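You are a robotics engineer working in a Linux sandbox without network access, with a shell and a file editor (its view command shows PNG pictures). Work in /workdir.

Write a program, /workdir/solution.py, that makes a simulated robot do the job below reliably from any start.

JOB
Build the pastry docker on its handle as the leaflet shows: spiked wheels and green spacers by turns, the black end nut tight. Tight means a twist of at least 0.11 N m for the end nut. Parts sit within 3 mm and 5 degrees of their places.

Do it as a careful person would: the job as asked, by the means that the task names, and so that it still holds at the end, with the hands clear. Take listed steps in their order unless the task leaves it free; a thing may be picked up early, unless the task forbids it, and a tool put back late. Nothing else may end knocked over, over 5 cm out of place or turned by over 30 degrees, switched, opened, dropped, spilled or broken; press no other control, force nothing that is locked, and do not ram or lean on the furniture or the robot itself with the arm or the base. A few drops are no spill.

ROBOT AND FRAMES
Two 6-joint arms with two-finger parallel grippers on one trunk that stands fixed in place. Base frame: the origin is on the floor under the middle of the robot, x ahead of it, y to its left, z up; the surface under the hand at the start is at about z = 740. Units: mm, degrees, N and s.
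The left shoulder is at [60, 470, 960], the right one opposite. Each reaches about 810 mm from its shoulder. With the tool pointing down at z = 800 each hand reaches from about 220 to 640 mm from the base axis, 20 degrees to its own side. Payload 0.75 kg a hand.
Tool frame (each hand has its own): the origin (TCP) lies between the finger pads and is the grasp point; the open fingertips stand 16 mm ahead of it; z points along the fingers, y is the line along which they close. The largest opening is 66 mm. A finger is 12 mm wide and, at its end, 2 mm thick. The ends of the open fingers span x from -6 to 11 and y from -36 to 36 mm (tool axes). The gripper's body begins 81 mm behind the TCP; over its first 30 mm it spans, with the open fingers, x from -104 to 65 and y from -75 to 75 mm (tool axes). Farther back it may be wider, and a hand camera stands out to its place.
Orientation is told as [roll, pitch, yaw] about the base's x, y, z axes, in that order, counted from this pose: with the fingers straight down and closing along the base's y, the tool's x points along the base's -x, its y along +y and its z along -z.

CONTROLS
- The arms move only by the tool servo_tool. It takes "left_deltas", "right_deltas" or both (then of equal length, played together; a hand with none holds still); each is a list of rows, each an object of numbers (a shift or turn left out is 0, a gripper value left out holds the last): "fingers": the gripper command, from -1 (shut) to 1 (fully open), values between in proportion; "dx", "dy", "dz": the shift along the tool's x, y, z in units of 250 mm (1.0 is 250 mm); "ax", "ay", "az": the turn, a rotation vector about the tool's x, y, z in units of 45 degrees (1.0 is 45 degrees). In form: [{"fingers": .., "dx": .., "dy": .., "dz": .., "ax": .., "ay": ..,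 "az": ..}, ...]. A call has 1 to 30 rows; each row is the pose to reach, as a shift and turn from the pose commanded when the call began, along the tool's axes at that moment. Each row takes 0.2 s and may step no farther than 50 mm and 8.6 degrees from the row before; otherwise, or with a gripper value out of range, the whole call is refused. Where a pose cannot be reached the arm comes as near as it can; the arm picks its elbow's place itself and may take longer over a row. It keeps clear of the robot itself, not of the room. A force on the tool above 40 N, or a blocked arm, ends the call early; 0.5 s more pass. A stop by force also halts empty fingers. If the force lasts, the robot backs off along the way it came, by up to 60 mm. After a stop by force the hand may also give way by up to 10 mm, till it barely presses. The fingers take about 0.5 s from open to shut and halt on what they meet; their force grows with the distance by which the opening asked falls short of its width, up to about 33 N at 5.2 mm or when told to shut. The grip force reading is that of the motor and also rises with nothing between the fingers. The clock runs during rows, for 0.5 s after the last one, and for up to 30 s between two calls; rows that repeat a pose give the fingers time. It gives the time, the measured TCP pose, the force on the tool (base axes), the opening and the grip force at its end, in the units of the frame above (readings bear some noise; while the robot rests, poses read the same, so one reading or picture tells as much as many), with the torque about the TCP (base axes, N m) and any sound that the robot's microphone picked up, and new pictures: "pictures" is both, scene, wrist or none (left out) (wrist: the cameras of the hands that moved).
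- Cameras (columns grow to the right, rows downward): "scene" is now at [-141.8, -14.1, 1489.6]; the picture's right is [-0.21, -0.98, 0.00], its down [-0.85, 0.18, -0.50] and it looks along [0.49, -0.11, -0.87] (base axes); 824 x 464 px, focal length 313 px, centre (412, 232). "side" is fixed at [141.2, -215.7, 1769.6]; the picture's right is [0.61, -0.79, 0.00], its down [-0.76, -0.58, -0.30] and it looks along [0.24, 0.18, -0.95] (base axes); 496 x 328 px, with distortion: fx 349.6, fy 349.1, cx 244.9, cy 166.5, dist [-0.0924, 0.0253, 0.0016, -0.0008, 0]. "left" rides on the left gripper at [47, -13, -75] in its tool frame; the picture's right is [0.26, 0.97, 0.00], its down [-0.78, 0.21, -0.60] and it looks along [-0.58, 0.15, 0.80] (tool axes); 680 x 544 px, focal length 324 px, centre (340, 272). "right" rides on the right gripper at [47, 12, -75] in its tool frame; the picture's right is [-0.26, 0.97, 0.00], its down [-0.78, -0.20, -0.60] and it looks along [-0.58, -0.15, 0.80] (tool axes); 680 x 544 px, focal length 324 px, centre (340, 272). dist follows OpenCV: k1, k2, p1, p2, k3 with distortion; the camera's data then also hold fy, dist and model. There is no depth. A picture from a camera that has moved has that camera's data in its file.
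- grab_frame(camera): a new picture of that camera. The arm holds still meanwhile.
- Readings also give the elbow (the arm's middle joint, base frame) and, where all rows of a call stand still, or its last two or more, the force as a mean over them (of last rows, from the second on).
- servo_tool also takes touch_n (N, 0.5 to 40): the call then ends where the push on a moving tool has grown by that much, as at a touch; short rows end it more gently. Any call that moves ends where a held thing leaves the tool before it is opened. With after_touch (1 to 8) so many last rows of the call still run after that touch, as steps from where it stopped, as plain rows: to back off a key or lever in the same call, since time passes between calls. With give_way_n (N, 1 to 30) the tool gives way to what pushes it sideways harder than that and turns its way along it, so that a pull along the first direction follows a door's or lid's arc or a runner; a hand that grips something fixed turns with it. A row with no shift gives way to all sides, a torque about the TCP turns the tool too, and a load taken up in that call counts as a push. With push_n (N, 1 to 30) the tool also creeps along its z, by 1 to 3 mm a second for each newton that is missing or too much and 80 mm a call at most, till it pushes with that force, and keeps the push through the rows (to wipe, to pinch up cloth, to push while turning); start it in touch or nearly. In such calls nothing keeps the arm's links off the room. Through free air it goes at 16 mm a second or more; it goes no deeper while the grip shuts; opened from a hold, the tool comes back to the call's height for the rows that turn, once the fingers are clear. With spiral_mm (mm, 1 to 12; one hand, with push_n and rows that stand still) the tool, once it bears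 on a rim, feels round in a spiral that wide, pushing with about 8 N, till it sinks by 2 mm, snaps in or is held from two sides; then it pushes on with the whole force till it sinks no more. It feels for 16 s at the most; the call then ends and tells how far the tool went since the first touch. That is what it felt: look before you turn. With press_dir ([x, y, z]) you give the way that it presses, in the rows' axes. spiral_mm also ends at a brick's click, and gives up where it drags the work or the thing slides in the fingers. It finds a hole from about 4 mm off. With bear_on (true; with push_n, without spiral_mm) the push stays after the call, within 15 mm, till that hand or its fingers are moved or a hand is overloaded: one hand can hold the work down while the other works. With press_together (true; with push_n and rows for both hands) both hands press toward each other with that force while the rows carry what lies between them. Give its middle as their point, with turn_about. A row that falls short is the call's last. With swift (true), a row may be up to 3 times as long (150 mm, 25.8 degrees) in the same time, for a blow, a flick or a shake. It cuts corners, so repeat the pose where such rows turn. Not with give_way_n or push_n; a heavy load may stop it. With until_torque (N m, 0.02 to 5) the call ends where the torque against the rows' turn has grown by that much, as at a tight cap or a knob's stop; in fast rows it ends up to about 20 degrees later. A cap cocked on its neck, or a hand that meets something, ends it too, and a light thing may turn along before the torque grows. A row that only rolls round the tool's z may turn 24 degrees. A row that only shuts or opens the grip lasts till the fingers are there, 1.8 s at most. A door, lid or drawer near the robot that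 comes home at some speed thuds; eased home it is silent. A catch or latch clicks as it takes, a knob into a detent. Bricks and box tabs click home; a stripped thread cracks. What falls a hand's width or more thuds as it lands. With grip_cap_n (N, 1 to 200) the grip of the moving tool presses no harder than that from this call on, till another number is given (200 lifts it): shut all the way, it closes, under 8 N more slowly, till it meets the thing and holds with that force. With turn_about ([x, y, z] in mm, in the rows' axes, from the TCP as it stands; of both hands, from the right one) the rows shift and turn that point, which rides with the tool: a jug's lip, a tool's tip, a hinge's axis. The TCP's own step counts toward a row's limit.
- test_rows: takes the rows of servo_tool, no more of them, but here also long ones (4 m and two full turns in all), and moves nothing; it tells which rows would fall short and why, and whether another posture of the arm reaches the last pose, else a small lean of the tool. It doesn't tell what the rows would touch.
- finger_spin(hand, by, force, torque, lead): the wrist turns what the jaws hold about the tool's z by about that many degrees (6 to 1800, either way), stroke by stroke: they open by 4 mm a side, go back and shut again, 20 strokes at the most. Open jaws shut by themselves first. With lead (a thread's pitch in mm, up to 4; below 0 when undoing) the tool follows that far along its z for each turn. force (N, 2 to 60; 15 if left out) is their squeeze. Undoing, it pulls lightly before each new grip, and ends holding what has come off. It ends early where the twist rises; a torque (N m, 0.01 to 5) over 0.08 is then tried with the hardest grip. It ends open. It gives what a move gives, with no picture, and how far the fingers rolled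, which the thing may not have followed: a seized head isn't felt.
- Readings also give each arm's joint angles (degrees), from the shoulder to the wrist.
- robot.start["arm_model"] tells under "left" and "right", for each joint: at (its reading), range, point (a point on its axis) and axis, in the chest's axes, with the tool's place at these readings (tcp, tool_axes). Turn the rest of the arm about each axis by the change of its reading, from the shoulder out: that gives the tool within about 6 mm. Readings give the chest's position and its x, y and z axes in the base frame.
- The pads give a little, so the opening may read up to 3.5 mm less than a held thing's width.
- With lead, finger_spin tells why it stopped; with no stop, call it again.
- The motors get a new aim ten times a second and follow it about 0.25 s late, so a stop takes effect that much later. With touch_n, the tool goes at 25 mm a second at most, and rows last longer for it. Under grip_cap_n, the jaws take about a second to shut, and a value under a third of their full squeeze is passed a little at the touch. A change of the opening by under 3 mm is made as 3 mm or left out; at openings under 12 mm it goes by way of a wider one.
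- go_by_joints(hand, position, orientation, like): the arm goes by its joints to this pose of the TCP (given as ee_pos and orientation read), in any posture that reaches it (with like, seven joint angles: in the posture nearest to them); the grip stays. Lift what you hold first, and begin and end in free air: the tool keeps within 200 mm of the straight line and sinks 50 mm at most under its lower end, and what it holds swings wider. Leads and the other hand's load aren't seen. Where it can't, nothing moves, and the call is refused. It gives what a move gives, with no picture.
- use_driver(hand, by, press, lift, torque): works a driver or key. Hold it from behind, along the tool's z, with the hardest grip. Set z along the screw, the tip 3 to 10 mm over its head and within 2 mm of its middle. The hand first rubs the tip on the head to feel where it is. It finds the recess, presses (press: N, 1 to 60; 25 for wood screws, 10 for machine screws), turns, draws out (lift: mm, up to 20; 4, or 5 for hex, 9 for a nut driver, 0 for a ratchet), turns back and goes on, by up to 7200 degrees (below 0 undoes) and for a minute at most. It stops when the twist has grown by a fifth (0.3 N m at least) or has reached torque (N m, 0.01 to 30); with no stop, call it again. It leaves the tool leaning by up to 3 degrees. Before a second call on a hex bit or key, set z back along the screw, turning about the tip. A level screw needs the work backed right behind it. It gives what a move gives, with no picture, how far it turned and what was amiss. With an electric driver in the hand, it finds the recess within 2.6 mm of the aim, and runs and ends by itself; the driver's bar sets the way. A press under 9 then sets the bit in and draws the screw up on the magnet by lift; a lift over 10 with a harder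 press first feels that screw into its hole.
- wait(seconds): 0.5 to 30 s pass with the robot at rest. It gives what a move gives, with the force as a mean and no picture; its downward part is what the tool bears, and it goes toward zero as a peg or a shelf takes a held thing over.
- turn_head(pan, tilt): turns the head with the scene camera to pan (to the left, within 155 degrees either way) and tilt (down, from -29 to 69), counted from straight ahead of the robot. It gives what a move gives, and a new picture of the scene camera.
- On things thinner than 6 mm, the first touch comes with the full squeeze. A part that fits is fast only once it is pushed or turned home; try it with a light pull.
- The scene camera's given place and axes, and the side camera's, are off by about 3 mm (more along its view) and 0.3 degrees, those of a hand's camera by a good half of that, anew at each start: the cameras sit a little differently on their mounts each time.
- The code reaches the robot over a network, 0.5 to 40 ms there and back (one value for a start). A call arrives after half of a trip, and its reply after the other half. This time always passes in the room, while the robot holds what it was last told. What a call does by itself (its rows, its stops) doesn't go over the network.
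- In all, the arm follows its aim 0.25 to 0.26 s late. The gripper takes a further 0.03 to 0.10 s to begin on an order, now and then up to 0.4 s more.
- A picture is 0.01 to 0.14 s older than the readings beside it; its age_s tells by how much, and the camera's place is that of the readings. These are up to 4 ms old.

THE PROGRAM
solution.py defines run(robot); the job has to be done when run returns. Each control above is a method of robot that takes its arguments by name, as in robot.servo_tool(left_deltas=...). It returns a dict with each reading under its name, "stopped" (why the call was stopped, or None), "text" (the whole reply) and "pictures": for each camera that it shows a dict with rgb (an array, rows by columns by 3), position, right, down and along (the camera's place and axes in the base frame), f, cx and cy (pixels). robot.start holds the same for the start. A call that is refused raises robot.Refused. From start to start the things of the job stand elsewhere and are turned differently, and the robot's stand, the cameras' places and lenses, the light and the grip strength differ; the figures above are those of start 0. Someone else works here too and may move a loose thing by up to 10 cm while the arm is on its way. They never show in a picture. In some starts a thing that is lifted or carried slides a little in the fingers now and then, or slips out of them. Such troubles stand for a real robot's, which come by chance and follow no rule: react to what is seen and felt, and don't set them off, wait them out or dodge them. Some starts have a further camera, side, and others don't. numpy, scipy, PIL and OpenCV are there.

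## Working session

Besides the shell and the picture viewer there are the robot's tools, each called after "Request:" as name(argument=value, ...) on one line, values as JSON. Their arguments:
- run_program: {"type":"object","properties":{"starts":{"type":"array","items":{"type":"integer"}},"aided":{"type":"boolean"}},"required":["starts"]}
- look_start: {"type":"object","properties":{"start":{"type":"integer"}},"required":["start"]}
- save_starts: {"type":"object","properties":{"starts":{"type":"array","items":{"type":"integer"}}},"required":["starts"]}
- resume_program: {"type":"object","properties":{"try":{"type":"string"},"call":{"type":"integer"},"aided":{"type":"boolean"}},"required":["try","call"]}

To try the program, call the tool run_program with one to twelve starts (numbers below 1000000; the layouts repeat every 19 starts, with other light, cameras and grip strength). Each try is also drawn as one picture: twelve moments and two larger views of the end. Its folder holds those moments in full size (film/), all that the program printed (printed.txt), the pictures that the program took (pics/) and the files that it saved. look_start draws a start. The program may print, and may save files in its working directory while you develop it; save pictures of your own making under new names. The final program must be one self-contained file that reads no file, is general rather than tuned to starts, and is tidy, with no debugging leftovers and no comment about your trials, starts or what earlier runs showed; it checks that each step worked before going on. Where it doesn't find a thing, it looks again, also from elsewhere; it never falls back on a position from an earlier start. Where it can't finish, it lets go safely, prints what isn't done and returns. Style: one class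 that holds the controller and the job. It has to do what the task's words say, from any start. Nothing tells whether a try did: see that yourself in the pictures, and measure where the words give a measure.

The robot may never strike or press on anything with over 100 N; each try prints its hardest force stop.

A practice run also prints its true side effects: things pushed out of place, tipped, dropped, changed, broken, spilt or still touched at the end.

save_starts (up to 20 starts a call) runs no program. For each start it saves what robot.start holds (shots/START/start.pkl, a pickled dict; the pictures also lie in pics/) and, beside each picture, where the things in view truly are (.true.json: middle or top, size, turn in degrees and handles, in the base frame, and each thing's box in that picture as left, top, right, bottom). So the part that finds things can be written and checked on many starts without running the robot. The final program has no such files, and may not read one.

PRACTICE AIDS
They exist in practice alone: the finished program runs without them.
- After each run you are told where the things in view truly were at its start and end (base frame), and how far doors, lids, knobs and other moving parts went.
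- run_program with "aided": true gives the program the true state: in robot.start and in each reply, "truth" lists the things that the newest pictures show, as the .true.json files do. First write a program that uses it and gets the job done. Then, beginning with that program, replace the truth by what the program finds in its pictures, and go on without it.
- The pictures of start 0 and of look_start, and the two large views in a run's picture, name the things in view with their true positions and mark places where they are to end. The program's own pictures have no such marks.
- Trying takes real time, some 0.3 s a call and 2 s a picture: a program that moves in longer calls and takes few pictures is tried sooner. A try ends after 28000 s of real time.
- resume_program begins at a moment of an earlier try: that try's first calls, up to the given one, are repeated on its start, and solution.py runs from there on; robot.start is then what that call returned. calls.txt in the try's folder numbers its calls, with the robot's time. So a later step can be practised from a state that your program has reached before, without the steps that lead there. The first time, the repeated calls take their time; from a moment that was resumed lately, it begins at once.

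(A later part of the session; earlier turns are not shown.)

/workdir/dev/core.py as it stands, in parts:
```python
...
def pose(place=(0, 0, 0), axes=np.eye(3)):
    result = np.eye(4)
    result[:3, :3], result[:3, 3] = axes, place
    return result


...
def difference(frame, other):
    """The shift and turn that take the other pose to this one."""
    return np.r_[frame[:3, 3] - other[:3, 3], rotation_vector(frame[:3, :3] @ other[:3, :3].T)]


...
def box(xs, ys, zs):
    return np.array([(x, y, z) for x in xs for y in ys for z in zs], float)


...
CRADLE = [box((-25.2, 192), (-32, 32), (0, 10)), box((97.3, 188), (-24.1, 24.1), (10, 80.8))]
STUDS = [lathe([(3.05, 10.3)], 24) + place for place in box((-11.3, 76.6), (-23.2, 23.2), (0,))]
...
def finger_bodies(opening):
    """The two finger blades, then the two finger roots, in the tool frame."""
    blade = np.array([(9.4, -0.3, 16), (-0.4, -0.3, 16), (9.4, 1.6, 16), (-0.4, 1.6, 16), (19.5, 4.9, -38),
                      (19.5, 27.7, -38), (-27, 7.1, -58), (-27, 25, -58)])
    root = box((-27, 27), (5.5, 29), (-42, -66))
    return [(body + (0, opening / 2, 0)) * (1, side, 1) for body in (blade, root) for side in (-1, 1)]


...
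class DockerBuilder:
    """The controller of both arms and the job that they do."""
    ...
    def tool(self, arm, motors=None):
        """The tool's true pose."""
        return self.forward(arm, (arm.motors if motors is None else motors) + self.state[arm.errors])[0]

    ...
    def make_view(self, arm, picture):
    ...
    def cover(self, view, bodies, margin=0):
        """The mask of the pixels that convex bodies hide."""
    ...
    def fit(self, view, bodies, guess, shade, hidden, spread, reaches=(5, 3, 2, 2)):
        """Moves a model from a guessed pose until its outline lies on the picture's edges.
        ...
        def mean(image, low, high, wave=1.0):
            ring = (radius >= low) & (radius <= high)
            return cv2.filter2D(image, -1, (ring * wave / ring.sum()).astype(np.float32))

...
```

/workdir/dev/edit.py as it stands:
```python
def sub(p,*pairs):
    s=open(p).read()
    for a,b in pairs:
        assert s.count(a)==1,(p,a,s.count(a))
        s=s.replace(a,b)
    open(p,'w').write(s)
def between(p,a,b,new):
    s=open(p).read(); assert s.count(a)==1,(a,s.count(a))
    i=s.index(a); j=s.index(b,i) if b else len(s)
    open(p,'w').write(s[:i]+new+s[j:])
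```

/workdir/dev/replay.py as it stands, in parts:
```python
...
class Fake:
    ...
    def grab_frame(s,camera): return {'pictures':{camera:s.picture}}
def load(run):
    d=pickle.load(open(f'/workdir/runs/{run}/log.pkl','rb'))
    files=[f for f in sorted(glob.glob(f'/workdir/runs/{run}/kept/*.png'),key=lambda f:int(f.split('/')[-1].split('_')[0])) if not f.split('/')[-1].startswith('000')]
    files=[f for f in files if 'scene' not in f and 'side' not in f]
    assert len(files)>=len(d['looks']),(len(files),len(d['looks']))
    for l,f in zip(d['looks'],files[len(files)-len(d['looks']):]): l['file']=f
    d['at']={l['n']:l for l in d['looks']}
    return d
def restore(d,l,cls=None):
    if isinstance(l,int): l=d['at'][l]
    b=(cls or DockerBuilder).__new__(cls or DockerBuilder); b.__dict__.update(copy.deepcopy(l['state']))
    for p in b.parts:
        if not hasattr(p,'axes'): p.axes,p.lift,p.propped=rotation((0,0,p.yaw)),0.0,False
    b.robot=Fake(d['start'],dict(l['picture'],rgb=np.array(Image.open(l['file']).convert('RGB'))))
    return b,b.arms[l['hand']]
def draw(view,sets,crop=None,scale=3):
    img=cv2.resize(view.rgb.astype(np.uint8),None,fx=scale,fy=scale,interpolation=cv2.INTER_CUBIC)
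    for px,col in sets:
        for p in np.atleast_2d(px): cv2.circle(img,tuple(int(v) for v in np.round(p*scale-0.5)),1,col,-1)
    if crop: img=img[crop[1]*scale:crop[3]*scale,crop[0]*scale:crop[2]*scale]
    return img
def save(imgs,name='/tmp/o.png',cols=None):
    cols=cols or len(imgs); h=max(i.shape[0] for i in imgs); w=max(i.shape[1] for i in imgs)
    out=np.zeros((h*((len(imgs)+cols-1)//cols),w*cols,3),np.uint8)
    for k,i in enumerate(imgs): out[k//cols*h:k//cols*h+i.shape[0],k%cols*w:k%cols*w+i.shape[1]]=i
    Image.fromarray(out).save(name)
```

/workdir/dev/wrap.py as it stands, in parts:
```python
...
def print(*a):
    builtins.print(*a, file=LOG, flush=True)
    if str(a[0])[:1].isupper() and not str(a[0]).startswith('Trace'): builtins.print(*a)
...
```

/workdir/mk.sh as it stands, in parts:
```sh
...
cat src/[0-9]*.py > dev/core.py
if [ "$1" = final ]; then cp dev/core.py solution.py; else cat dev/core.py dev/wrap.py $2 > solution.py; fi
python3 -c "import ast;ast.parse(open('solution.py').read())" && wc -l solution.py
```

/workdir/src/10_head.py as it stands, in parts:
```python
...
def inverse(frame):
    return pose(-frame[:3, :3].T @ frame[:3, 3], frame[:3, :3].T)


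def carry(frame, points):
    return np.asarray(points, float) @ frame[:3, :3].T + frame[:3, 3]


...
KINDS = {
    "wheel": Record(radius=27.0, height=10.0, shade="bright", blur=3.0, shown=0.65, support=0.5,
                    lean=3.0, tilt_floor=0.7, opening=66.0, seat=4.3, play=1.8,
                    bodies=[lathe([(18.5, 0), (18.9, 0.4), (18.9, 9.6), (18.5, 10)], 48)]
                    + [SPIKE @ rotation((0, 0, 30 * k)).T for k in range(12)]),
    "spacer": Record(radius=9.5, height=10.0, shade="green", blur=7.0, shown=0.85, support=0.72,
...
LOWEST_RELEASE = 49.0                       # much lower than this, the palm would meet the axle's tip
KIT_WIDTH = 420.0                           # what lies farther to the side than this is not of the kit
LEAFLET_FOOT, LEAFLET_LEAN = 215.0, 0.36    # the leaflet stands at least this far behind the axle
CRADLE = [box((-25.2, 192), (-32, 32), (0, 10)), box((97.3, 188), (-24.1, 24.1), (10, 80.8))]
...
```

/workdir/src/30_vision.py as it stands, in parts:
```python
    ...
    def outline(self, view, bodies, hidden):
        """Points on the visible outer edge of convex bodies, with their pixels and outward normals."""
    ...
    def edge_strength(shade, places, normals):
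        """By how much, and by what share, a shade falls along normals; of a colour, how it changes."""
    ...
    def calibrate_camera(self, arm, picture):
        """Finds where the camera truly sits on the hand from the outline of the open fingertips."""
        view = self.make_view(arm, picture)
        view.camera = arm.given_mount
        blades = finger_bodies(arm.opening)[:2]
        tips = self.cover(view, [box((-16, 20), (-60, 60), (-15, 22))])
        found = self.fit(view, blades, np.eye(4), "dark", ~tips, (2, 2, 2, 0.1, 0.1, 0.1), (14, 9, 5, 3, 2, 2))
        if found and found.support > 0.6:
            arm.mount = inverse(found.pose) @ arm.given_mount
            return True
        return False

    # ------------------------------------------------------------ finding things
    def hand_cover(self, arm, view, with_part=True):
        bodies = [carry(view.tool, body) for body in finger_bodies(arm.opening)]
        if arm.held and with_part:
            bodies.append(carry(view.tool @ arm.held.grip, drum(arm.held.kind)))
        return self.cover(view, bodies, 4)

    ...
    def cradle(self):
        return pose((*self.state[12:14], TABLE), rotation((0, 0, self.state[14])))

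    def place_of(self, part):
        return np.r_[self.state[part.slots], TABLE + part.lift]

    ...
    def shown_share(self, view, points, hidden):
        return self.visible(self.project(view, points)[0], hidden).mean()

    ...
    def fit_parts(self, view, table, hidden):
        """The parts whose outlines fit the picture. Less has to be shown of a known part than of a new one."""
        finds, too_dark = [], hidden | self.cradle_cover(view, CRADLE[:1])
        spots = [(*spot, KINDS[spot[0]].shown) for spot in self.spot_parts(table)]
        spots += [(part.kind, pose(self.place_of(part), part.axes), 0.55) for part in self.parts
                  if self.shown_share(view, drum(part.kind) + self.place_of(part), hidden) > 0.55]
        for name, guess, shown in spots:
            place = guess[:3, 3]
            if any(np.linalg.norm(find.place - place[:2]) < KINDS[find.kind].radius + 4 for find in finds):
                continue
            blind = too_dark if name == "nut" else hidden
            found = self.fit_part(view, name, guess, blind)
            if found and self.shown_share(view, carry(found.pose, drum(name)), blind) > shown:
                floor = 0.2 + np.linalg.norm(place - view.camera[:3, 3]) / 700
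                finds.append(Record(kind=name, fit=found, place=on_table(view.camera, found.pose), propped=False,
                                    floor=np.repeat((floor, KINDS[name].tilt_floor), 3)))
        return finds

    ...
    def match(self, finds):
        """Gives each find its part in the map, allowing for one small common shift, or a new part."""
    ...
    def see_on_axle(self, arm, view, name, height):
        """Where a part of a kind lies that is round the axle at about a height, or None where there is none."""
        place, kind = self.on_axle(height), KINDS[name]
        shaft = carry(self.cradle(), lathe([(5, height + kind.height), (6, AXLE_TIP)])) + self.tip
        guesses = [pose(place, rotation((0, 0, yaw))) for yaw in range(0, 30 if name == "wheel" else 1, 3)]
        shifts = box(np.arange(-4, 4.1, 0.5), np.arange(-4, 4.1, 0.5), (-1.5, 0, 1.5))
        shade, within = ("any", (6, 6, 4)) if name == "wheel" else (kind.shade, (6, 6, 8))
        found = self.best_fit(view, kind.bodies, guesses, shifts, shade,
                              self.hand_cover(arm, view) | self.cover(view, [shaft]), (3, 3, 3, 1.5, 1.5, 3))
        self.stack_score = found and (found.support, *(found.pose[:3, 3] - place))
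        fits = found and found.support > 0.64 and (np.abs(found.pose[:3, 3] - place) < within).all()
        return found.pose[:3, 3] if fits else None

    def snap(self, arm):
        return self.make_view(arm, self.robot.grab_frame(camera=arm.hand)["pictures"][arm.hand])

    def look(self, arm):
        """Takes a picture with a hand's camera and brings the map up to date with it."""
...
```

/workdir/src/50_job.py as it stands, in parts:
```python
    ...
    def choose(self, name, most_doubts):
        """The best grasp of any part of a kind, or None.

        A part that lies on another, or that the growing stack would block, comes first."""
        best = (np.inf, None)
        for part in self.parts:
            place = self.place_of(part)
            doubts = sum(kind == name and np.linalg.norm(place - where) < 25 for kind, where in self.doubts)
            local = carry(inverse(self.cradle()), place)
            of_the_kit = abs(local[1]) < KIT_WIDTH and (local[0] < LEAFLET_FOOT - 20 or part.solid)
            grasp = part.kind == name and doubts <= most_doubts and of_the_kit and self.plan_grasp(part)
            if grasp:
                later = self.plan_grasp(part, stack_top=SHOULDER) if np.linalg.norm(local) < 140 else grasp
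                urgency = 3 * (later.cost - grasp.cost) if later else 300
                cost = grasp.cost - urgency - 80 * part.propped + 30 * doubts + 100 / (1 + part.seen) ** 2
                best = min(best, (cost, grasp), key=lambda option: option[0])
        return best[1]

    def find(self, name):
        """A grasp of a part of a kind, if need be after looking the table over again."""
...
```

```bash
cd /workdir && cat > /tmp/e.py <<'E'
import sys; sys.path.insert(0,'dev')
from edit import *
sub('src/10_head.py',('KIT_WIDTH = 420.0                           # what lies farther to the side than this is not of the kit\n',
 'KIT_RANGE = (290.0, 420.0)                  # what seems to lie farther from the axle is not of the kit\n'))
sub('src/30_vision.py',
('''            if any(np.linalg.norm(find.place - place[:2]) < KINDS[find.kind].radius + 4 for find in finds):
                continue
''','''            taken = any(np.linalg.norm(find.place - place[:2]) < KINDS[find.kind].radius + 4 for find in finds)
            if taken or self.cradle_found and not self.near_cradle(place):
                continue
'''),
('''    def place_of(self, part):
''','''    def near_cradle(self, place):
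        return (np.abs(carry(inverse(self.cradle()), place)[:2]) < KIT_RANGE).all()

    def place_of(self, part):
'''))
sub('src/50_job.py',('abs(local[1]) < KIT_WIDTH and','self.near_cradle(place) and'))
E
python3 /tmp/e.py; ./mk.sh dev; cat > dev/t64.py <<'E'
import re,glob,sys,numpy as np
n=0
for f in sorted(glob.glob(f'runs/{sys.argv[1]}*/log.txt')):
    for l in open(f):
        m=re.match(r'\[(\d+) t=(\d+)\] look (\w+) at \[(.*?)\] moved \[(.*?)\] cradle (\w+) \[(.*?)\](.*)',l)
        if m and int(m[2])>30:
            at=np.array(m[4].split(),float); c=np.array(m[7].split(),float)
            ps=[np.array(x[1].split(),float) for x in re.findall(r' ([wsn])(?:P\S*?)?\[(.*?)\]',m[8])]
            if ps and at[2]<830:
                n+=1
                e=np.linalg.norm(np.median(ps,0)-c[:2])
                if 7<e<40: print(f[5:16],'%.0f'%e,l.strip()[:190])
print(n)
E
python3 dev/t64.py '02[458]' | awk 'NR%1==0' | cut -c1-200 | head -70
```

```text
1544 solution.py
024_start21 8 [116 t=136] look left at [454.6  60.2 817.4] moved [-0.4 -0.7  2.   0.3 -0.3 -0.2] cradle False [ 6.1  1.3 -0.5]  w[-1 -2] map nsswww 0.4s
024_start21 9 [118 t=137] look left at [454.4  60.4 780.1] moved [-0.3  0.4  0.7 -0.1  0.1  0.1] cradle False [ 5.8  1.6 -0.4]  w[-2 -2] map nsswww 0.4s
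024_start21 8 [128 t=150] look left at [373.5   1.4 813.9] moved [-0.3  0.6 -0.7  0.2  0.3 -0.2] cradle False [ 5.1  2.3 -0.3]  w[-2 -2] w[-2 -2] w[-1 -3] map nsswww 0.5s
024_start21 7 [132 t=160] look right at [369.7  -1.6 813.1] moved [-1.5 -2.4 -2.3 -0.1  1.  -0.5] cradle False [ 5.2  2.4 -0.3]  w[-2 -1] w[ 0 -2] map nsswww 0.4s
024_start21 8 [134 t=161] look right at [372.    3.1 780. ] moved [ 0.2 -0.1  0.4  0.1  0.  -0. ] cradle False [ 5.2  2.5 -0.3]  w[-2 -1] map nsswww 0.4s
024_start21 9 [183 t=214] look left at [314.8  86.3 817.1] moved [ 0.2  0.7 -0.1  0.1 -0.   0. ] cradle False [ 6.5  0.9 -0.5]  w[-2 -1] map nsww 0.4s
024_start21 9 [185 t=216] look left at [314.5  84.9 781.3] moved [ 0.1 -0.1  0.2 -0.1 -0.   0. ] cradle False [ 6.5  0.9 -0.5]  w[-2 -1] map nsww 0.4s
024_start21 8 [195 t=228] look left at [326.6  31.3 816.2] moved [-0.2  0.3 -0.7  0.1  0.  -0. ] cradle False [ 6.5  0.9 -0.5]  w[-1 -1] map nsww 0.4s
024_start21 8 [199 t=237] look right at [323.9  28.2 811.7] moved [-2.9 -0.8 -2.7 -0.3  0.6  0.1] cradle False [ 6.5  1.  -0.5]  w[-1 -1] map nsww 0.4s
024_start21 7 [201 t=239] look right at [328.1  34.1 781.9] moved [ 0.8 -0.2  1.1  0.3  0.2 -0. ] cradle False [ 6.4  1.  -0.5]  w[-1  0] map nsww 0.4s
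024_start21 7 [251 t=289] look right at [500.8 -44.3 814.5] moved [-1.8  0.3 -1.4  0.3  0.8 -0.8] cradle False [ 6.5  0.9 -0.5]  w[ 0 -2] map nw 0.4s
024_start21 7 [253 t=291] look right at [505.6 -44.5 784.6] moved [ 0.5 -0.4  0.1  0.2  0.1 -0.2] cradle False [ 6.6  0.9 -0.5]  w[ 0 -2] map nw 0.4s
024_start21 7 [267 t=308] look right at [415.5 -32.1 783.2] moved [-0.3 -0.7  0.7 -0.   0.1  0. ] cradle False [ 6.2  0.7 -0.6]  w[-1  0] map nw 0.4s
024_start27 8 [84 t=102] look right at [ 282.4 -216.1  814.8] moved [-3.4 -2.7 -1.3 -0.3  0.9 -0.4] cradle True [6.3 7.4 0.4]  s[0 3] map nssswww 0.5s
024_start27 8 [87 t=105] look right at [ 287.7 -208.6  781.5] moved [ 0.5  0.1 -1.3 -0.  -0.1 -0. ] cradle False [6.4 7.4 0.4]  s[0 3] map nssswww 0.5s
024_start27 9 [114 t=136] look left at [447.3  99.5 813.4] moved [ 0.7 -0.3 -1.5  0.1 -0.1 -0.1] cradle False [6.1 5.3 1.4]  w[-2  1] map nsswww 0.4s
024_start27 9 [116 t=137] look left at [445.5  99.9 775.8] moved [ 0.4  0.1 -0.2 -0.1 -0.   0.1] cradle False [6.2 5.1 1.4]  w[-1  0] map nsswww 0.5s
024_start27 10 [123 t=145] look left at [358.4  16.3 790.7] moved [ 0.2  0.2 -0.6  0.1 -0.  -0.2] cradle False [6.2 5.2 1.4]  w[-1 -1] map nssww 0.4s
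024_start27 9 [127 t=150] look left at [356.8  15.8 816.2] moved [-0.4  0.3 -0.5  0.1 -0.   0.1] cradle False [6.4 5.1 1.3]  w[-2 -1] w[ 0 -1] w[1 1] map nsswww 0.5s
024_start27 11 [151 t=185] look right at [ 511.9 -301.6  812.5] moved [ -0.4 -11.8  -4.6  -0.5   0.8  -1. ] cradle False [6.3 5.3 1.4]  s[ 6 -6] n[ 6 -6] map nssww 0.4s
024_start27 11 [154 t=188] look right at [ 510.3 -290.9  781. ] moved [-0.  -0.1 -0.2 -0.   0.  -0. ] cradle False [6.3 5.3 1.4]  s[ 6 -6] n[ 6 -6] map nssww 0.5s
024_start27 9 [181 t=219] look left at [325.2 119.2 814.7] moved [ 0.1 -0.5  0.4  0.  -0.1 -0.1] cradle False [6.3 7.7 0.4]  w[-1  3] map nsww 0.4s
024_start27 9 [183 t=221] look left at [325.3 118.4 780.9] moved [ 0.1  0.1  0.3 -0.  -0.   0. ] cradle False [6.2 7.7 0.4]  w[-1  3] map nsww 0.4s
024_start27 15 [218 t=266] look right at [ 217.8 -259.1  815.1] moved [ -4.3 -10.1  -0.9  -1.    0.7  -0.3] cradle False [6.  7.5 0.4]  s[-1 -6] map nsw 0.4s
024_start27 15 [221 t=269] look right at [ 224.9 -248.6  782.3] moved [-0.1 -0.4 -0.2  0.1  0.  -0.1] cradle False [5.9 7.5 0.4]  s[-1 -6] map nsw 0.4s
024_start27 15 [237 t=284] look right at [ 267.8 -256.5  811.6] moved [ 0.   0.   0.   0.   0.1 -0.1] cradle False [6.  7.5 0.4]  s[-1 -6] map nsw 0.4s
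024_start27 15 [239 t=286] look right at [ 267.9 -253.3  815. ] moved [-0.9  0.7  0.2  0.2 -0.  -0.1] cradle False [5.9 7.5 0.4]  s[ 0 -6] map nsw 0.4s
024_start27 15 [241 t=288] look right at [ 268.9 -254.5  778.5] moved [ 0.3 -0.5 -1.  -0.   0.4 -0.8] cradle False [5.9 7.5 0.4]  s[-1 -6] map nsw 0.4s
024_start27 10 [300 t=361] look right at [ 500.3 -240.7  806.7] moved [ 6.  -3.7 -8.7  0.2  1.1 -0.7] cradle True [5.6 8.8 0.2]  n[10  0] map n 0.4s
024_start27 9 [303 t=363] look right at [ 499.2 -226.7  788.9] moved [-1.8 -0.5  1.2 -0.1  0.2  0.1] cradle True [5.2 8.7 0.1]  n[9 0] map n 0.4s
024_start29 8 [82 t=101] look right at [ 389.4 -271.2  817.4] moved [ 2.9  4.8  0.4  0.2 -0.6  0.7] cradle False [ 1.1 -1.8 -0. ]  s[9 1] s[6 3] s[5 3] n[9 3] map nssswww 0.5s
024_start29 10 [105 t=127] look left at [450.6 101.9 814.5] moved [ 1.2  0.3 -1.6 -0.  -0.   0.1] cradle False [ 1.8 -2.8  0.2]  w[7 6] map nsswww 0.4s
024_start29 10 [107 t=129] look left at [449.4 102.6 781.1] moved [-0.   0.1  0.1  0.   0.1  0.1] cradle False [ 1.6 -2.7  0.3]  w[6 6] map nsswww 0.5s
024_start29 8 [144 t=175] look right at [ 441.7 -245.4  818.1] moved [ 2.4  5.5  0.7  0.2 -0.5  0.7] cradle False [ 1.8 -2.5  0.2]  s[7 1] s[5 3] n[8 3] map nssww 0.5s
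024_start33 9 [229 t=283] look right at [ 507.7 -275.5  823.2] moved [-4.4 -4.6  6.3 -0.3 -0.   0. ] cradle True [ 0.2  3.7 -1.4]  n[-6 -3] map n 0.4s
024_start33 8 [232 t=286] look right at [ 515.8 -272.5  785.6] moved [ 1.5 -0.3 -2.4 -0.3  0.1 -0. ] cradle True [ 0.3  3.9 -1.4]  n[-5 -2] map n 0.4s
024_start35 15 [257 t=311] look left at [383.2 -13.5 820.9] moved [-12.2   1.6   0.   -0.8  -0.4   0.4] cradle True [ 3.9 -4.8 -0.2]  w[-11  -1] map nw 0.5s
024_start35 16 [261 t=321] look right at [373.   -8.8 815.8] moved [-17.8   6.4  -0.4  -1.6  -1.5   1.3] cradle True [ 4.  -4.2 -0.2]  w[-12  -1] map nw 0.5s
024_start35 16 [263 t=322] look right at [391.4 -14.7 782.2] moved [ 2.2 -0.7  0.7  0.1  0.1 -0.1] cradle True [ 4.2 -3.9 -0.2]  w[-11   0] map nw 0.5s
024_start37 8 [177 t=230] look left at [484.6 220.4 818.1] moved [ 1.6 -0.4  0.8 -0.1 -0.2  0.1] cradle False [11.4  5.7 -0.1]  w[4 8] map nsww 0.4s
024_start37 8 [179 t=232] look left at [483.7 220.9 781.7] moved [ 0.1 -0.1 -0.  -0.  -0.   0. ] cradle False [11.4  5.6 -0.1]  w[4 8] map nsww 0.4s
025_start26 11 [103 t=124] look right at [338.2 -53.2 782.4] moved [-0.2  0.1  0.3 -0.1 -0.1  0.1] cradle False [-5.3  4.4 -0.1]  w[-2 15] map nsswwww 0.5s
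025_start39 21 [266 t=323] look right at [352.8  15.3 818.6] moved [-2.4  0.8 -0.3 -0.3 -0.1  0.3] cradle False [-0.4 -1.4 -1.2]  w[-18  10] map nw 0.5s
025_start46 7 [205 t=246] look right at [324.   32.  818.5] moved [-2.2  2.2 -0.5  0.2 -0.4  0.4] cradle False [-0.2 -3.3  1.4]  w[0 3] w[3 4] map nsww 0.5s
025_start46 9 [251 t=304] look left at [523.1  17.5 818. ] moved [ 1.6  0.4  1.3 -0.2 -0.2  0.1] cradle False [-0.3 -3.1  1.4]  w[3 5] map nw 0.5s
025_start46 8 [253 t=305] look left at [522.7  17.5 783.4] moved [ 0.2  0.3  0.2 -0.1  0.1  0.2] cradle False [-0.4 -3.1  1.4]  w[2 5] map nw 0.6s
025_start46 8 [265 t=319] look left at [412.  -28.7 817.2] moved [-0.4  0.7 -2.2  0.3  0.  -0.1] cradle False [-0.3 -3.1  1.4]  w[2 5] map nw 0.4s
025_start47 27 [113 t=140] look right at [358.2   4.8 816.5] moved [-0.7 -6.6  0.6 -1.2 -0.5  6.4] cradle False [ 1.2  0.2 -1.1]  w[ 1 -3] w[-12 -49] map nsswww 0.5s
1010
```

```bash
cd /workdir && cat > dev/t65.py <<'E'
from replay import *
imgs=[]
for item in sys.argv[1:]:
    d=load(item.split(":")[0]); n=int(item.split(":")[1])
    b,arm=restore(d,n); v0=b.snap(arm); t0=b.tool(arm); hand=b.hand_cover(arm,v0)
    sets=[(b.outline(v0,[carry(b.cradle(),x) for x in bs],hand)[1],(255,0,0)) for bs in (STUDS,CRADLE[:1])]
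    v=b.look(arm)
    sets+=[(b.outline(v,[carry(b.cradle(),x) for x in bs],hand)[1],(0,255,0)) for bs in (STUDS,CRADLE[:1])]
    print(item,v.shows_cradle,b.stud_score,difference(b.tool(arm),t0),[(t['centre'],t['yaw']) for t in d['at'][n]['truth'] if 'docker h' in t['name']])
    imgs.append(draw(v,sets,scale=1))
save(imgs,cols=min(2,len(imgs)))
E
python3 dev/t65.py 024_start35:257 024_start35:261 024_start27:84 024_start27:300 | cut -c1-250
```

```text
024_start35:257 False 0.7111111111111111 [-0.28  0.49 -1.93  0.17  0.04 -0.07] [([460.0, -135.0, 812.0], -94.0)]
024_start35:261 False 0.65625 [-14.07   5.    -0.89  -0.76   0.27   1.33] [([460.0, -135.0, 812.0], -94.0)]
024_start27:84 False 0.8823529411764706 [ -3.48 -10.42  -4.53  -0.82   0.47  -1.1 ] [([439.0, -137.0, 812.0], -95.0)]
024_start27:300 False None [-0.15 -9.33 -5.13 -0.57  0.78 -0.8 ] [([439.0, -137.0, 812.0], -95.0)]
```

View /tmp/o.png

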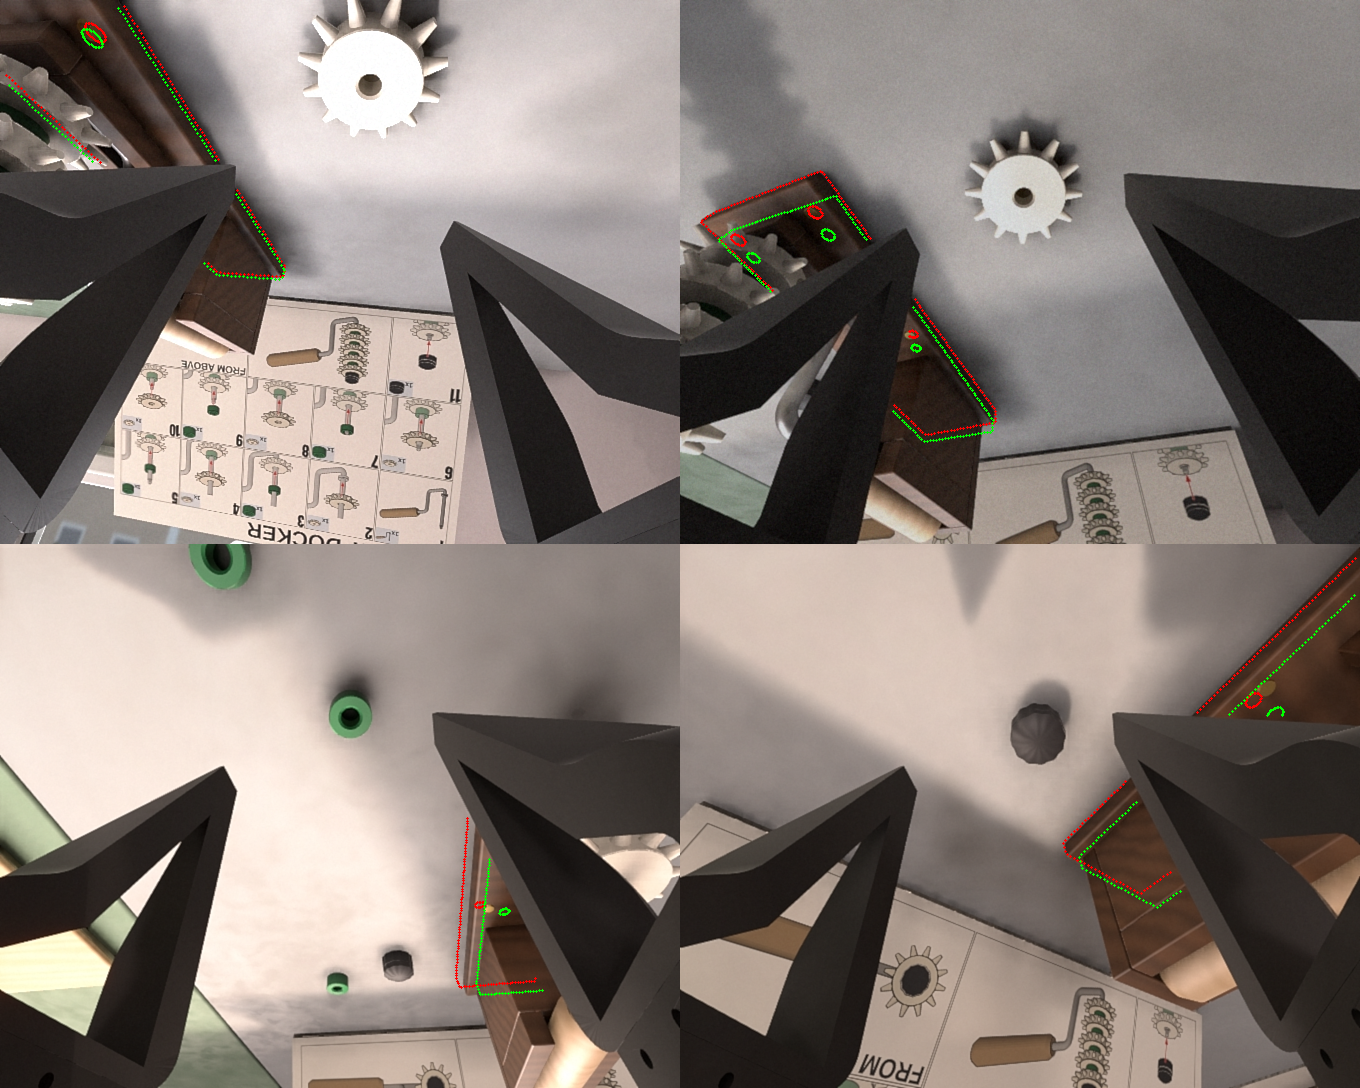

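```bash
cd /workdir && cat > dev/t66.py <<'E'
from replay import *
import re
for f in sorted(glob.glob('runs/02[2-8]_*/log.pkl')):
    d=pickle.load(open(f,'rb'))
    if not all(a.calibrated for a in d['final']['arms'].values()): print(f,[a.calibrated for a in d['final']['arms'].values()])
sups=[]
for f in sorted(glob.glob('runs/02[458]_*/log.pkl')):
    d=pickle.load(open(f,'rb')); b=DockerBuilder(Fake(d['start']))
    for arm in b.arms.values():
        view=b.make_view(arm,d['start']['pictures'][arm.hand]); view.camera=arm.given_mount
        tips = b.cover(view, [box((-16, 20), (-60, 60), (-15, 22))])
        found = b.fit(view, finger_bodies(arm.opening)[:2], np.eye(4), "dark", ~tips, (2, 2, 2, 0.1, 0.1, 0.1), (14, 9, 5, 3, 2, 2))
        sups.append(np.r_[found.support,found.pose[:3,3]])
sups=np.array(sups); print(np.sort(sups[:,0])[:10],sups.mean(0),sups.std(0),np.abs(sups).max(0))
src=open('dev/core.py').read()
for name in sorted(set(re.findall(r'def (\w+)',src))|set(re.findall(r'\b[A-Z][A-Z_]{2,}\b',src))|set(re.findall(r'\.(\w+)',src))):
    if len(re.findall(r'\b'+name+r'\b',src))<2 and not hasattr(np,name) and not hasattr(cv2,name): print('once',name,end='; ')
print()
for i,l in enumerate(src.split('\n')):
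    if len(l)>120: print(i+1,len(l),l)
E
python3 dev/t66.py | cut -c1-600; grep -n "_score\b\|\.force\|\.squeeze\|calibrated\|\.count\|count=" dev/core.py; python3 -m pyflakes dev/core.py
```

```text
[0.82 0.83 0.85 0.85 0.87 0.87 0.88 0.89 0.89 0.89] [ 0.95  0.04  0.5  -0.67] [0.05 1.55 1.11 1.83] [1.   4.56 2.59 4.75]
once 02; once 03; once 2f; once 52; once 54; once 59; once 64; once 65; once 95; once Refused; once calibrated; once grab_frame; once held_score; once join; once maximum_filter; once pop; once run; once servo_tool; once stack_score; once tip_score; once tolist; 
449 121         fall, contrast = self.edge_strength(shade, pixels[:, None] + normals[:, None] * steps[:, None], normals[:, None])
802 121         if not studs or studs.support < 0.8 or self.shown_share(view, carry(studs.pose, np.vstack(STUDS)), hidden) < 0.7:
270:            arm.opening, arm.squeeze = reply[hand + "_opening"], reply[hand + "_grasp_force"]
271:            arm.force = np.array(reply[hand + "_wrist_force"], float)
455:    def edge_score(self, view, bodies, shifts, shade, hidden):
491:        return Record(pose=frame, count=len(points), support=support,
499:            score = self.edge_score(view, [carry(guess, body) for body in bodies], shifts, shade, hidden)
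616:        arm.calibrated = self.calibrate_camera(arm, self.robot.start["pictures"][arm.hand])
801:        self.stud_score = studs and studs.support
808:        self.stud_score = studs.support, base and base.support, *update.misfits
826:        disc = np.maximum(*(self.edge_score(view, [face], shifts, shade, nothing) for shade in ("bright", "dark")))
827:        score = even * (disc + self.edge_score(view, [shoulder], shifts, "any", nothing)) / 2
828:        self.tip_score = score.max(), score[np.linalg.norm(shifts - shifts[score.argmax()], axis=1) > 1.2].max()
842:        self.held_score = found and found.support
861:        self.stack_score = found and (found.support, *(found.pose[:3, 3] - place))
python3.13: No module named pyflakes
```

```bash
cd /workdir && cat > /tmp/e.py <<'E'
import sys,re; sys.path.insert(0,'dev')
from edit import *
sub('src/20_kin.py',
('''            arm.opening, arm.squeeze = reply[hand + "_opening"], reply[hand + "_grasp_force"]
            arm.force = np.array(reply[hand + "_wrist_force"], float)
            arm.twist = reply[hand + "_wrist_torque"][2]
''','''            arm.opening, arm.twist = reply[hand + "_opening"], reply[hand + "_wrist_torque"][2]
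            arm.force, arm.squeeze = np.array(reply[hand + "_wrist_force"], float), reply[hand + "_grasp_force"]  #DEV
'''))
sub('src/30_vision.py',
('self.stud_score = studs and studs.support\n','self.stud_score = studs and studs.support  #DEV\n'),
('*update.misfits\n','*update.misfits  #DEV\n'),
('axis=1) > 1.2].max()\n','axis=1) > 1.2].max()  #DEV\n'),
('self.held_score = found and found.support\n','self.held_score = found and found.support  #DEV\n'),
('*(found.pose[:3, 3] - place))\n','*(found.pose[:3, 3] - place))  #DEV\n'),
('arm.calibrated = self.calibrate_camera','self.calibrate_camera'),
('''            arm.mount = inverse(found.pose) @ arm.given_mount
            return True
        return False
''','''            arm.mount = inverse(found.pose) @ arm.given_mount
'''),
('''        return self.make_view(arm, self.robot.grab_frame(camera=arm.hand)["pictures"][arm.hand])
''','''        picture = self.robot.grab_frame(camera=arm.hand)["pictures"][arm.hand]
        if arm.mount is arm.given_mount and arm.fingers == 1:
            self.calibrate_camera(arm, picture)
        return self.make_view(arm, picture)
'''),
('pose=frame, count=len(points), support','pose=frame, support'),
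('''        fall, contrast = self.edge_strength(shade, pixels[:, None] + normals[:, None] * steps[:, None], normals[:, None])
''','''        places = pixels[:, None] + normals[:, None] * steps[:, None]
        fall, contrast = self.edge_strength(shade, places, normals[:, None])
'''),
('''        if not studs or studs.support < 0.8 or self.shown_share(view, carry(studs.pose, np.vstack(STUDS)), hidden) < 0.7:
''','''        if (not studs or studs.support < 0.8
                or self.shown_share(view, carry(studs.pose, np.vstack(STUDS)), hidden) < 0.7):
'''))
sub('mk.sh',('cp dev/core.py solution.py',"grep -v '#DEV' dev/core.py > solution.py"))
E
python3 /tmp/e.py; ./mk.sh dev; cat dev/t45.py; python3 dev/t45.py | cut -c1-220 | tail -30
```

```text
1546 solution.py
import sys,glob,pickle,numpy as np
np.set_printoptions(suppress=True,linewidth=220,precision=0)
NAME={'spiked wheel':'wheel','green spacer':'spacer','end nut':'nut'}
# where slips happened and where the thing landed
for run in sorted(glob.glob('runs/'+sys.argv[1]+'*')):
    try: d=pickle.load(open(run+'/log.pkl','rb'))
    except Exception as e: continue
    L=d['log']
    for i,(n,name,kw,r) in enumerate(L):
        if r.get('stopped') and 'left the tool' in r['stopped']:
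            hand='right' if 'right_deltas' in kw else 'left'
            p=np.array(r[hand+'_ee_pos']); p0=np.array(L[i-1][3].get(hand+'_ee_pos',L[i-2][3].get(hand+'_ee_pos')))
            old=[t for l in L[:i] for t in (l[3].get('truth') or []) if t['name'] in NAME]
            nxt=[l for l in L[i+1:] if l[1]=='grab_frame'][:3]
            new=[(NAME[t['name']],t['centre'],t.get('tilt')) for l in nxt for t in l[3].get('truth') or [] if t['name'] in NAME and not any(o['name']==t['name'] and np.linalg.norm(np.array(o['centre'])-t['centre'])<2 for o in old)]
            print(run[5:],n,'t=%.0f'%r['clock'],r['stopped'][8:18],'of',len(kw[hand+'_deltas']),'from',p0,'at',p,'landed',new[:1])Traceback (most recent call last):
  File "/workdir/dev/t45.py", line 5, in <module>
    for run in sorted(glob.glob('runs/'+sys.argv[1]+'*')):
                                        ~~~~~~~~^^^
IndexError: list index out of range
```

```bash
cd /workdir && python3 dev/t45.py 0 | cut -c1-220 | tail -30; grep -c "" /dev/null; grep -h "slipped" runs/*/log.txt | sort | uniq -c; cat dev/t46.py; python3 dev/t46.py 02 | cut -c1-200 | tail -50
```

```text
0
      1 Setback: the wheel slipped out of the left hand.
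     14 Setback: the wheel slipped out of the right hand.
import sys,glob,re,numpy as np
for run in sorted(glob.glob('runs/'+sys.argv[1]+'*')):
    kind=None; out=[]
    for l in open(run+'/log.txt'):
        m=re.match(r'\[(\d+) t=\d+\] PICK (\w+)',l)
        if m: kind=m[2]; first=True
        m=re.match(r'\[(\d+) t=\d+\]   held (\w+) (\S+) \[(.*?)\] change \[(.*?)\] opening (\S+)',l)
        if m:
            c=np.array(m[5].split(),float)
            if m[2]=='False' or np.linalg.norm(c[:3])>2 or np.linalg.norm(c[3:5])>6: out.append(f"{m[1]}{kind[0]}{'*' if first else ''} {m[2][0]}{m[3]} {np.round(c,0).astype(int).tolist()} {m[6]}")
            first=False
        if 'slipped' in l: out.append('SLIP')
    print(run[5:],' | '.join(out))
023_start23 SLIP | SLIP
023_start24 
023_start25 
023_start26 34w T0.89 [0, 0, -2, -4, 0, 1] 50.9 | SLIP | SLIP
023_start27 55w T0.88 [1, 0, -1, 0, 12, 0] 51.1 | 64w F0.45 [0, 0, 0, 0, 0, 0] 48.5 | 112w T0.85 [0, 0, -1, 0, 6, 0] 51.3 | SLIP | SLIP | SLIP | 492w* T0.91 [2, 0, -3, 1, 0, 0] 52.8
023_start29 134s* T1.0 [2, 0, 0, 0, 0, 2] 17.4 | 254w F0.43 [0, 0, 0, 0, 0, 0] 51.0 | 256w F0.32 [0, 0, 0, 0, 0, 0] 51.0 | 258w F0.41 [0, 0, 0, 0, 0, 0] 51.0 | 261w F0.31 [0, 0, 0, 0, 0, 0] 51.0 | 439
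023_start30 207n* T1.0 [0, 0, 2, 0, 0, 0] 23.3
023_start32 69w* T0.78 [0, 0, -2, 0, 1, 0] 51.2
024_start20 SLIP | SLIP | SLIP
024_start21 
024_start27 SLIP | 307n* T1.0 [-1, 0, 2, 0, 0, 0] 23.4
024_start29 50s* T1.0 [-1, 0, 3, 0, 0, 2] 17.2 | 131w* T0.75 [-1, 0, 3, 0, -12, -1] 51.2 | 187w* T0.74 [-1, 0, 3, 0, -9, 0] 51.2
024_start30 161w T0.86 [-1, 0, 2, 0, -11, 0] 51.3
024_start33 241n* T1.0 [0, 0, -2, 0, 0, -1] 24.0
024_start34 
024_start35 270w T0.83 [-1, 0, 3, -1, -16, -1] 51.4
024_start36 238s* T1.0 [0, 0, 2, 0, 0, 0] 18.1
024_start37 87w T0.81 [0, 0, 2, -6, -1, 0] 50.7 | 144w* T0.85 [0, 0, 2, -1, -10, 0] 51.3
025_start23 35w T0.9 [2, -1, 1, 1, -1, -4] 51.0 | 130s* T1.0 [0, 0, 2, 0, 0, 1] 17.4
025_start26 87s* T1.0 [-2, 0, 2, 0, 0, 0] 17.9 | 132s* T1.0 [-1, 0, 3, 0, 0, -1] 17.3 | 188s* T1.0 [-1, 0, 2, 0, 0, -1] 17.0 | 211w* T0.97 [-2, 0, -2, 0, 0, 0] 53.1
025_start38 107s* T1.0 [0, 0, 2, 0, 0, 2] 17.7 | 167s* T1.0 [-1, 0, 2, 0, 0, -2] 17.9 | 220s* T1.0 [-2, 0, 4, 0, 0, -2] 17.7
025_start39 178s* T1.0 [-1, 0, 3, 0, 0, 0] 16.8
025_start40 54s* T1.0 [-1, 0, 3, 0, 0, 0] 17.7 | 128w* T0.82 [0, 0, 2, -1, -11, 0] 51.3 | 188w T0.85 [0, 0, 1, 6, -2, 0] 50.8
025_start41 
025_start42 118s* T1.0 [-1, 0, 2, 0, 0, -1] 17.6
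025_start43 SLIP
025_start44 75s* T1.0 [-1, 0, 2, 0, 0, 2] 17.9 | 110s* T1.0 [0, 0, 2, 0, 0, -1] 17.9 | 164s* T1.0 [0, 0, 2, 0, 0, -1] 16.7 | 222s* T1.0 [-1, 0, 3, 0, 0, 0] 16.7
025_start45 31w* T0.84 [0, 0, 2, -1, -12, 0] 51.4 | 51s* T1.0 [-2, 0, 3, 0, 0, 1] 17.3 | 69w* T0.84 [0, 0, 1, 1, -9, 0] 51.4 | 90s* T1.0 [-1, 0, 3, 0, 0, -1] 17.8 | 129s* T1.0 [0, 0, 4, 0, 0, 0] 17.0 
025_start46 
025_start47 164s* T1.0 [-1, 0, 3, 0, 0, 0] 17.6 | 233s* T0.91 [-1, 0, 2, 0, 0, -2] 16.6 | SLIP
026_start23 
026_start41 
026_start43 
026_start47 
027_start23 
027_start41 
027_start44 
027_start46 86w* T0.82 [-1, -1, -2, 2, 2, -2] 51.2
028_start48 198s* T1.0 [-1, 0, 3, 0, 0, 0] 17.7
028_start49 52s* T1.0 [-1, 0, 2, 0, 0, 0] 17.6 | 120s* T1.0 [-1, 0, 2, 0, 0, 0] 17.8
028_start50 168s* T1.0 [0, 0, 2, 0, 0, 1] 16.8
028_start51 83s* T1.0 [-1, 0, 2, 0, 0, 0] 16.8
028_start52 137s* T1.0 [-1, 0, 4, 0, 0, 0] 17.1 | 141s T0.97 [0, 0, 2, 0, 0, -1] 16.7 | SLIP
028_start53 128s* T1.0 [-1, 0, 2, 0, 0, 0] 17.9
028_start54 
028_start55 86s* T0.99 [-1, 0, 2, 0, 0, 2] 16.8 | 144s* T1.0 [-2, 0, 4, 0, 0, 0] 17.4
028_start56 106s* T1.0 [-1, 0, 4, 0, 0, -2] 17.6 | 165s* T1.0 [-1, 0, 3, 0, 0, -2] 17.8 | 220s* T1.0 [0, 0, 2, 0, 0, 0] 17.8
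028_start57 57s* T1.0 [-1, 0, 2, 0, 0, 0] 17.7 | 170s* T1.0 [-1, 0, 2, 0, 0, 1] 16.8 | 229s* T1.0 [-2, 0, 2, 0, 0, 1] 17.7
028_start58 105s* T1.0 [-1, 0, 3, 0, 0, -1] 16.6 | 182s* T1.0 [-1, 0, 2, 0, 0, -1] 16.6 | 205w* F0.6 [0, 0, 0, 0, 0, 0] 52.8
028_start59 49s* T1.0 [-1, 0, 2, 0, 0, 0] 17.6Traceback (most recent call last):
  File "/workdir/dev/t45.py", line 8, in <module>
    L=d['log']
      ~^^^^^^^
TypeError: list indices must be integers or slices, not str
```

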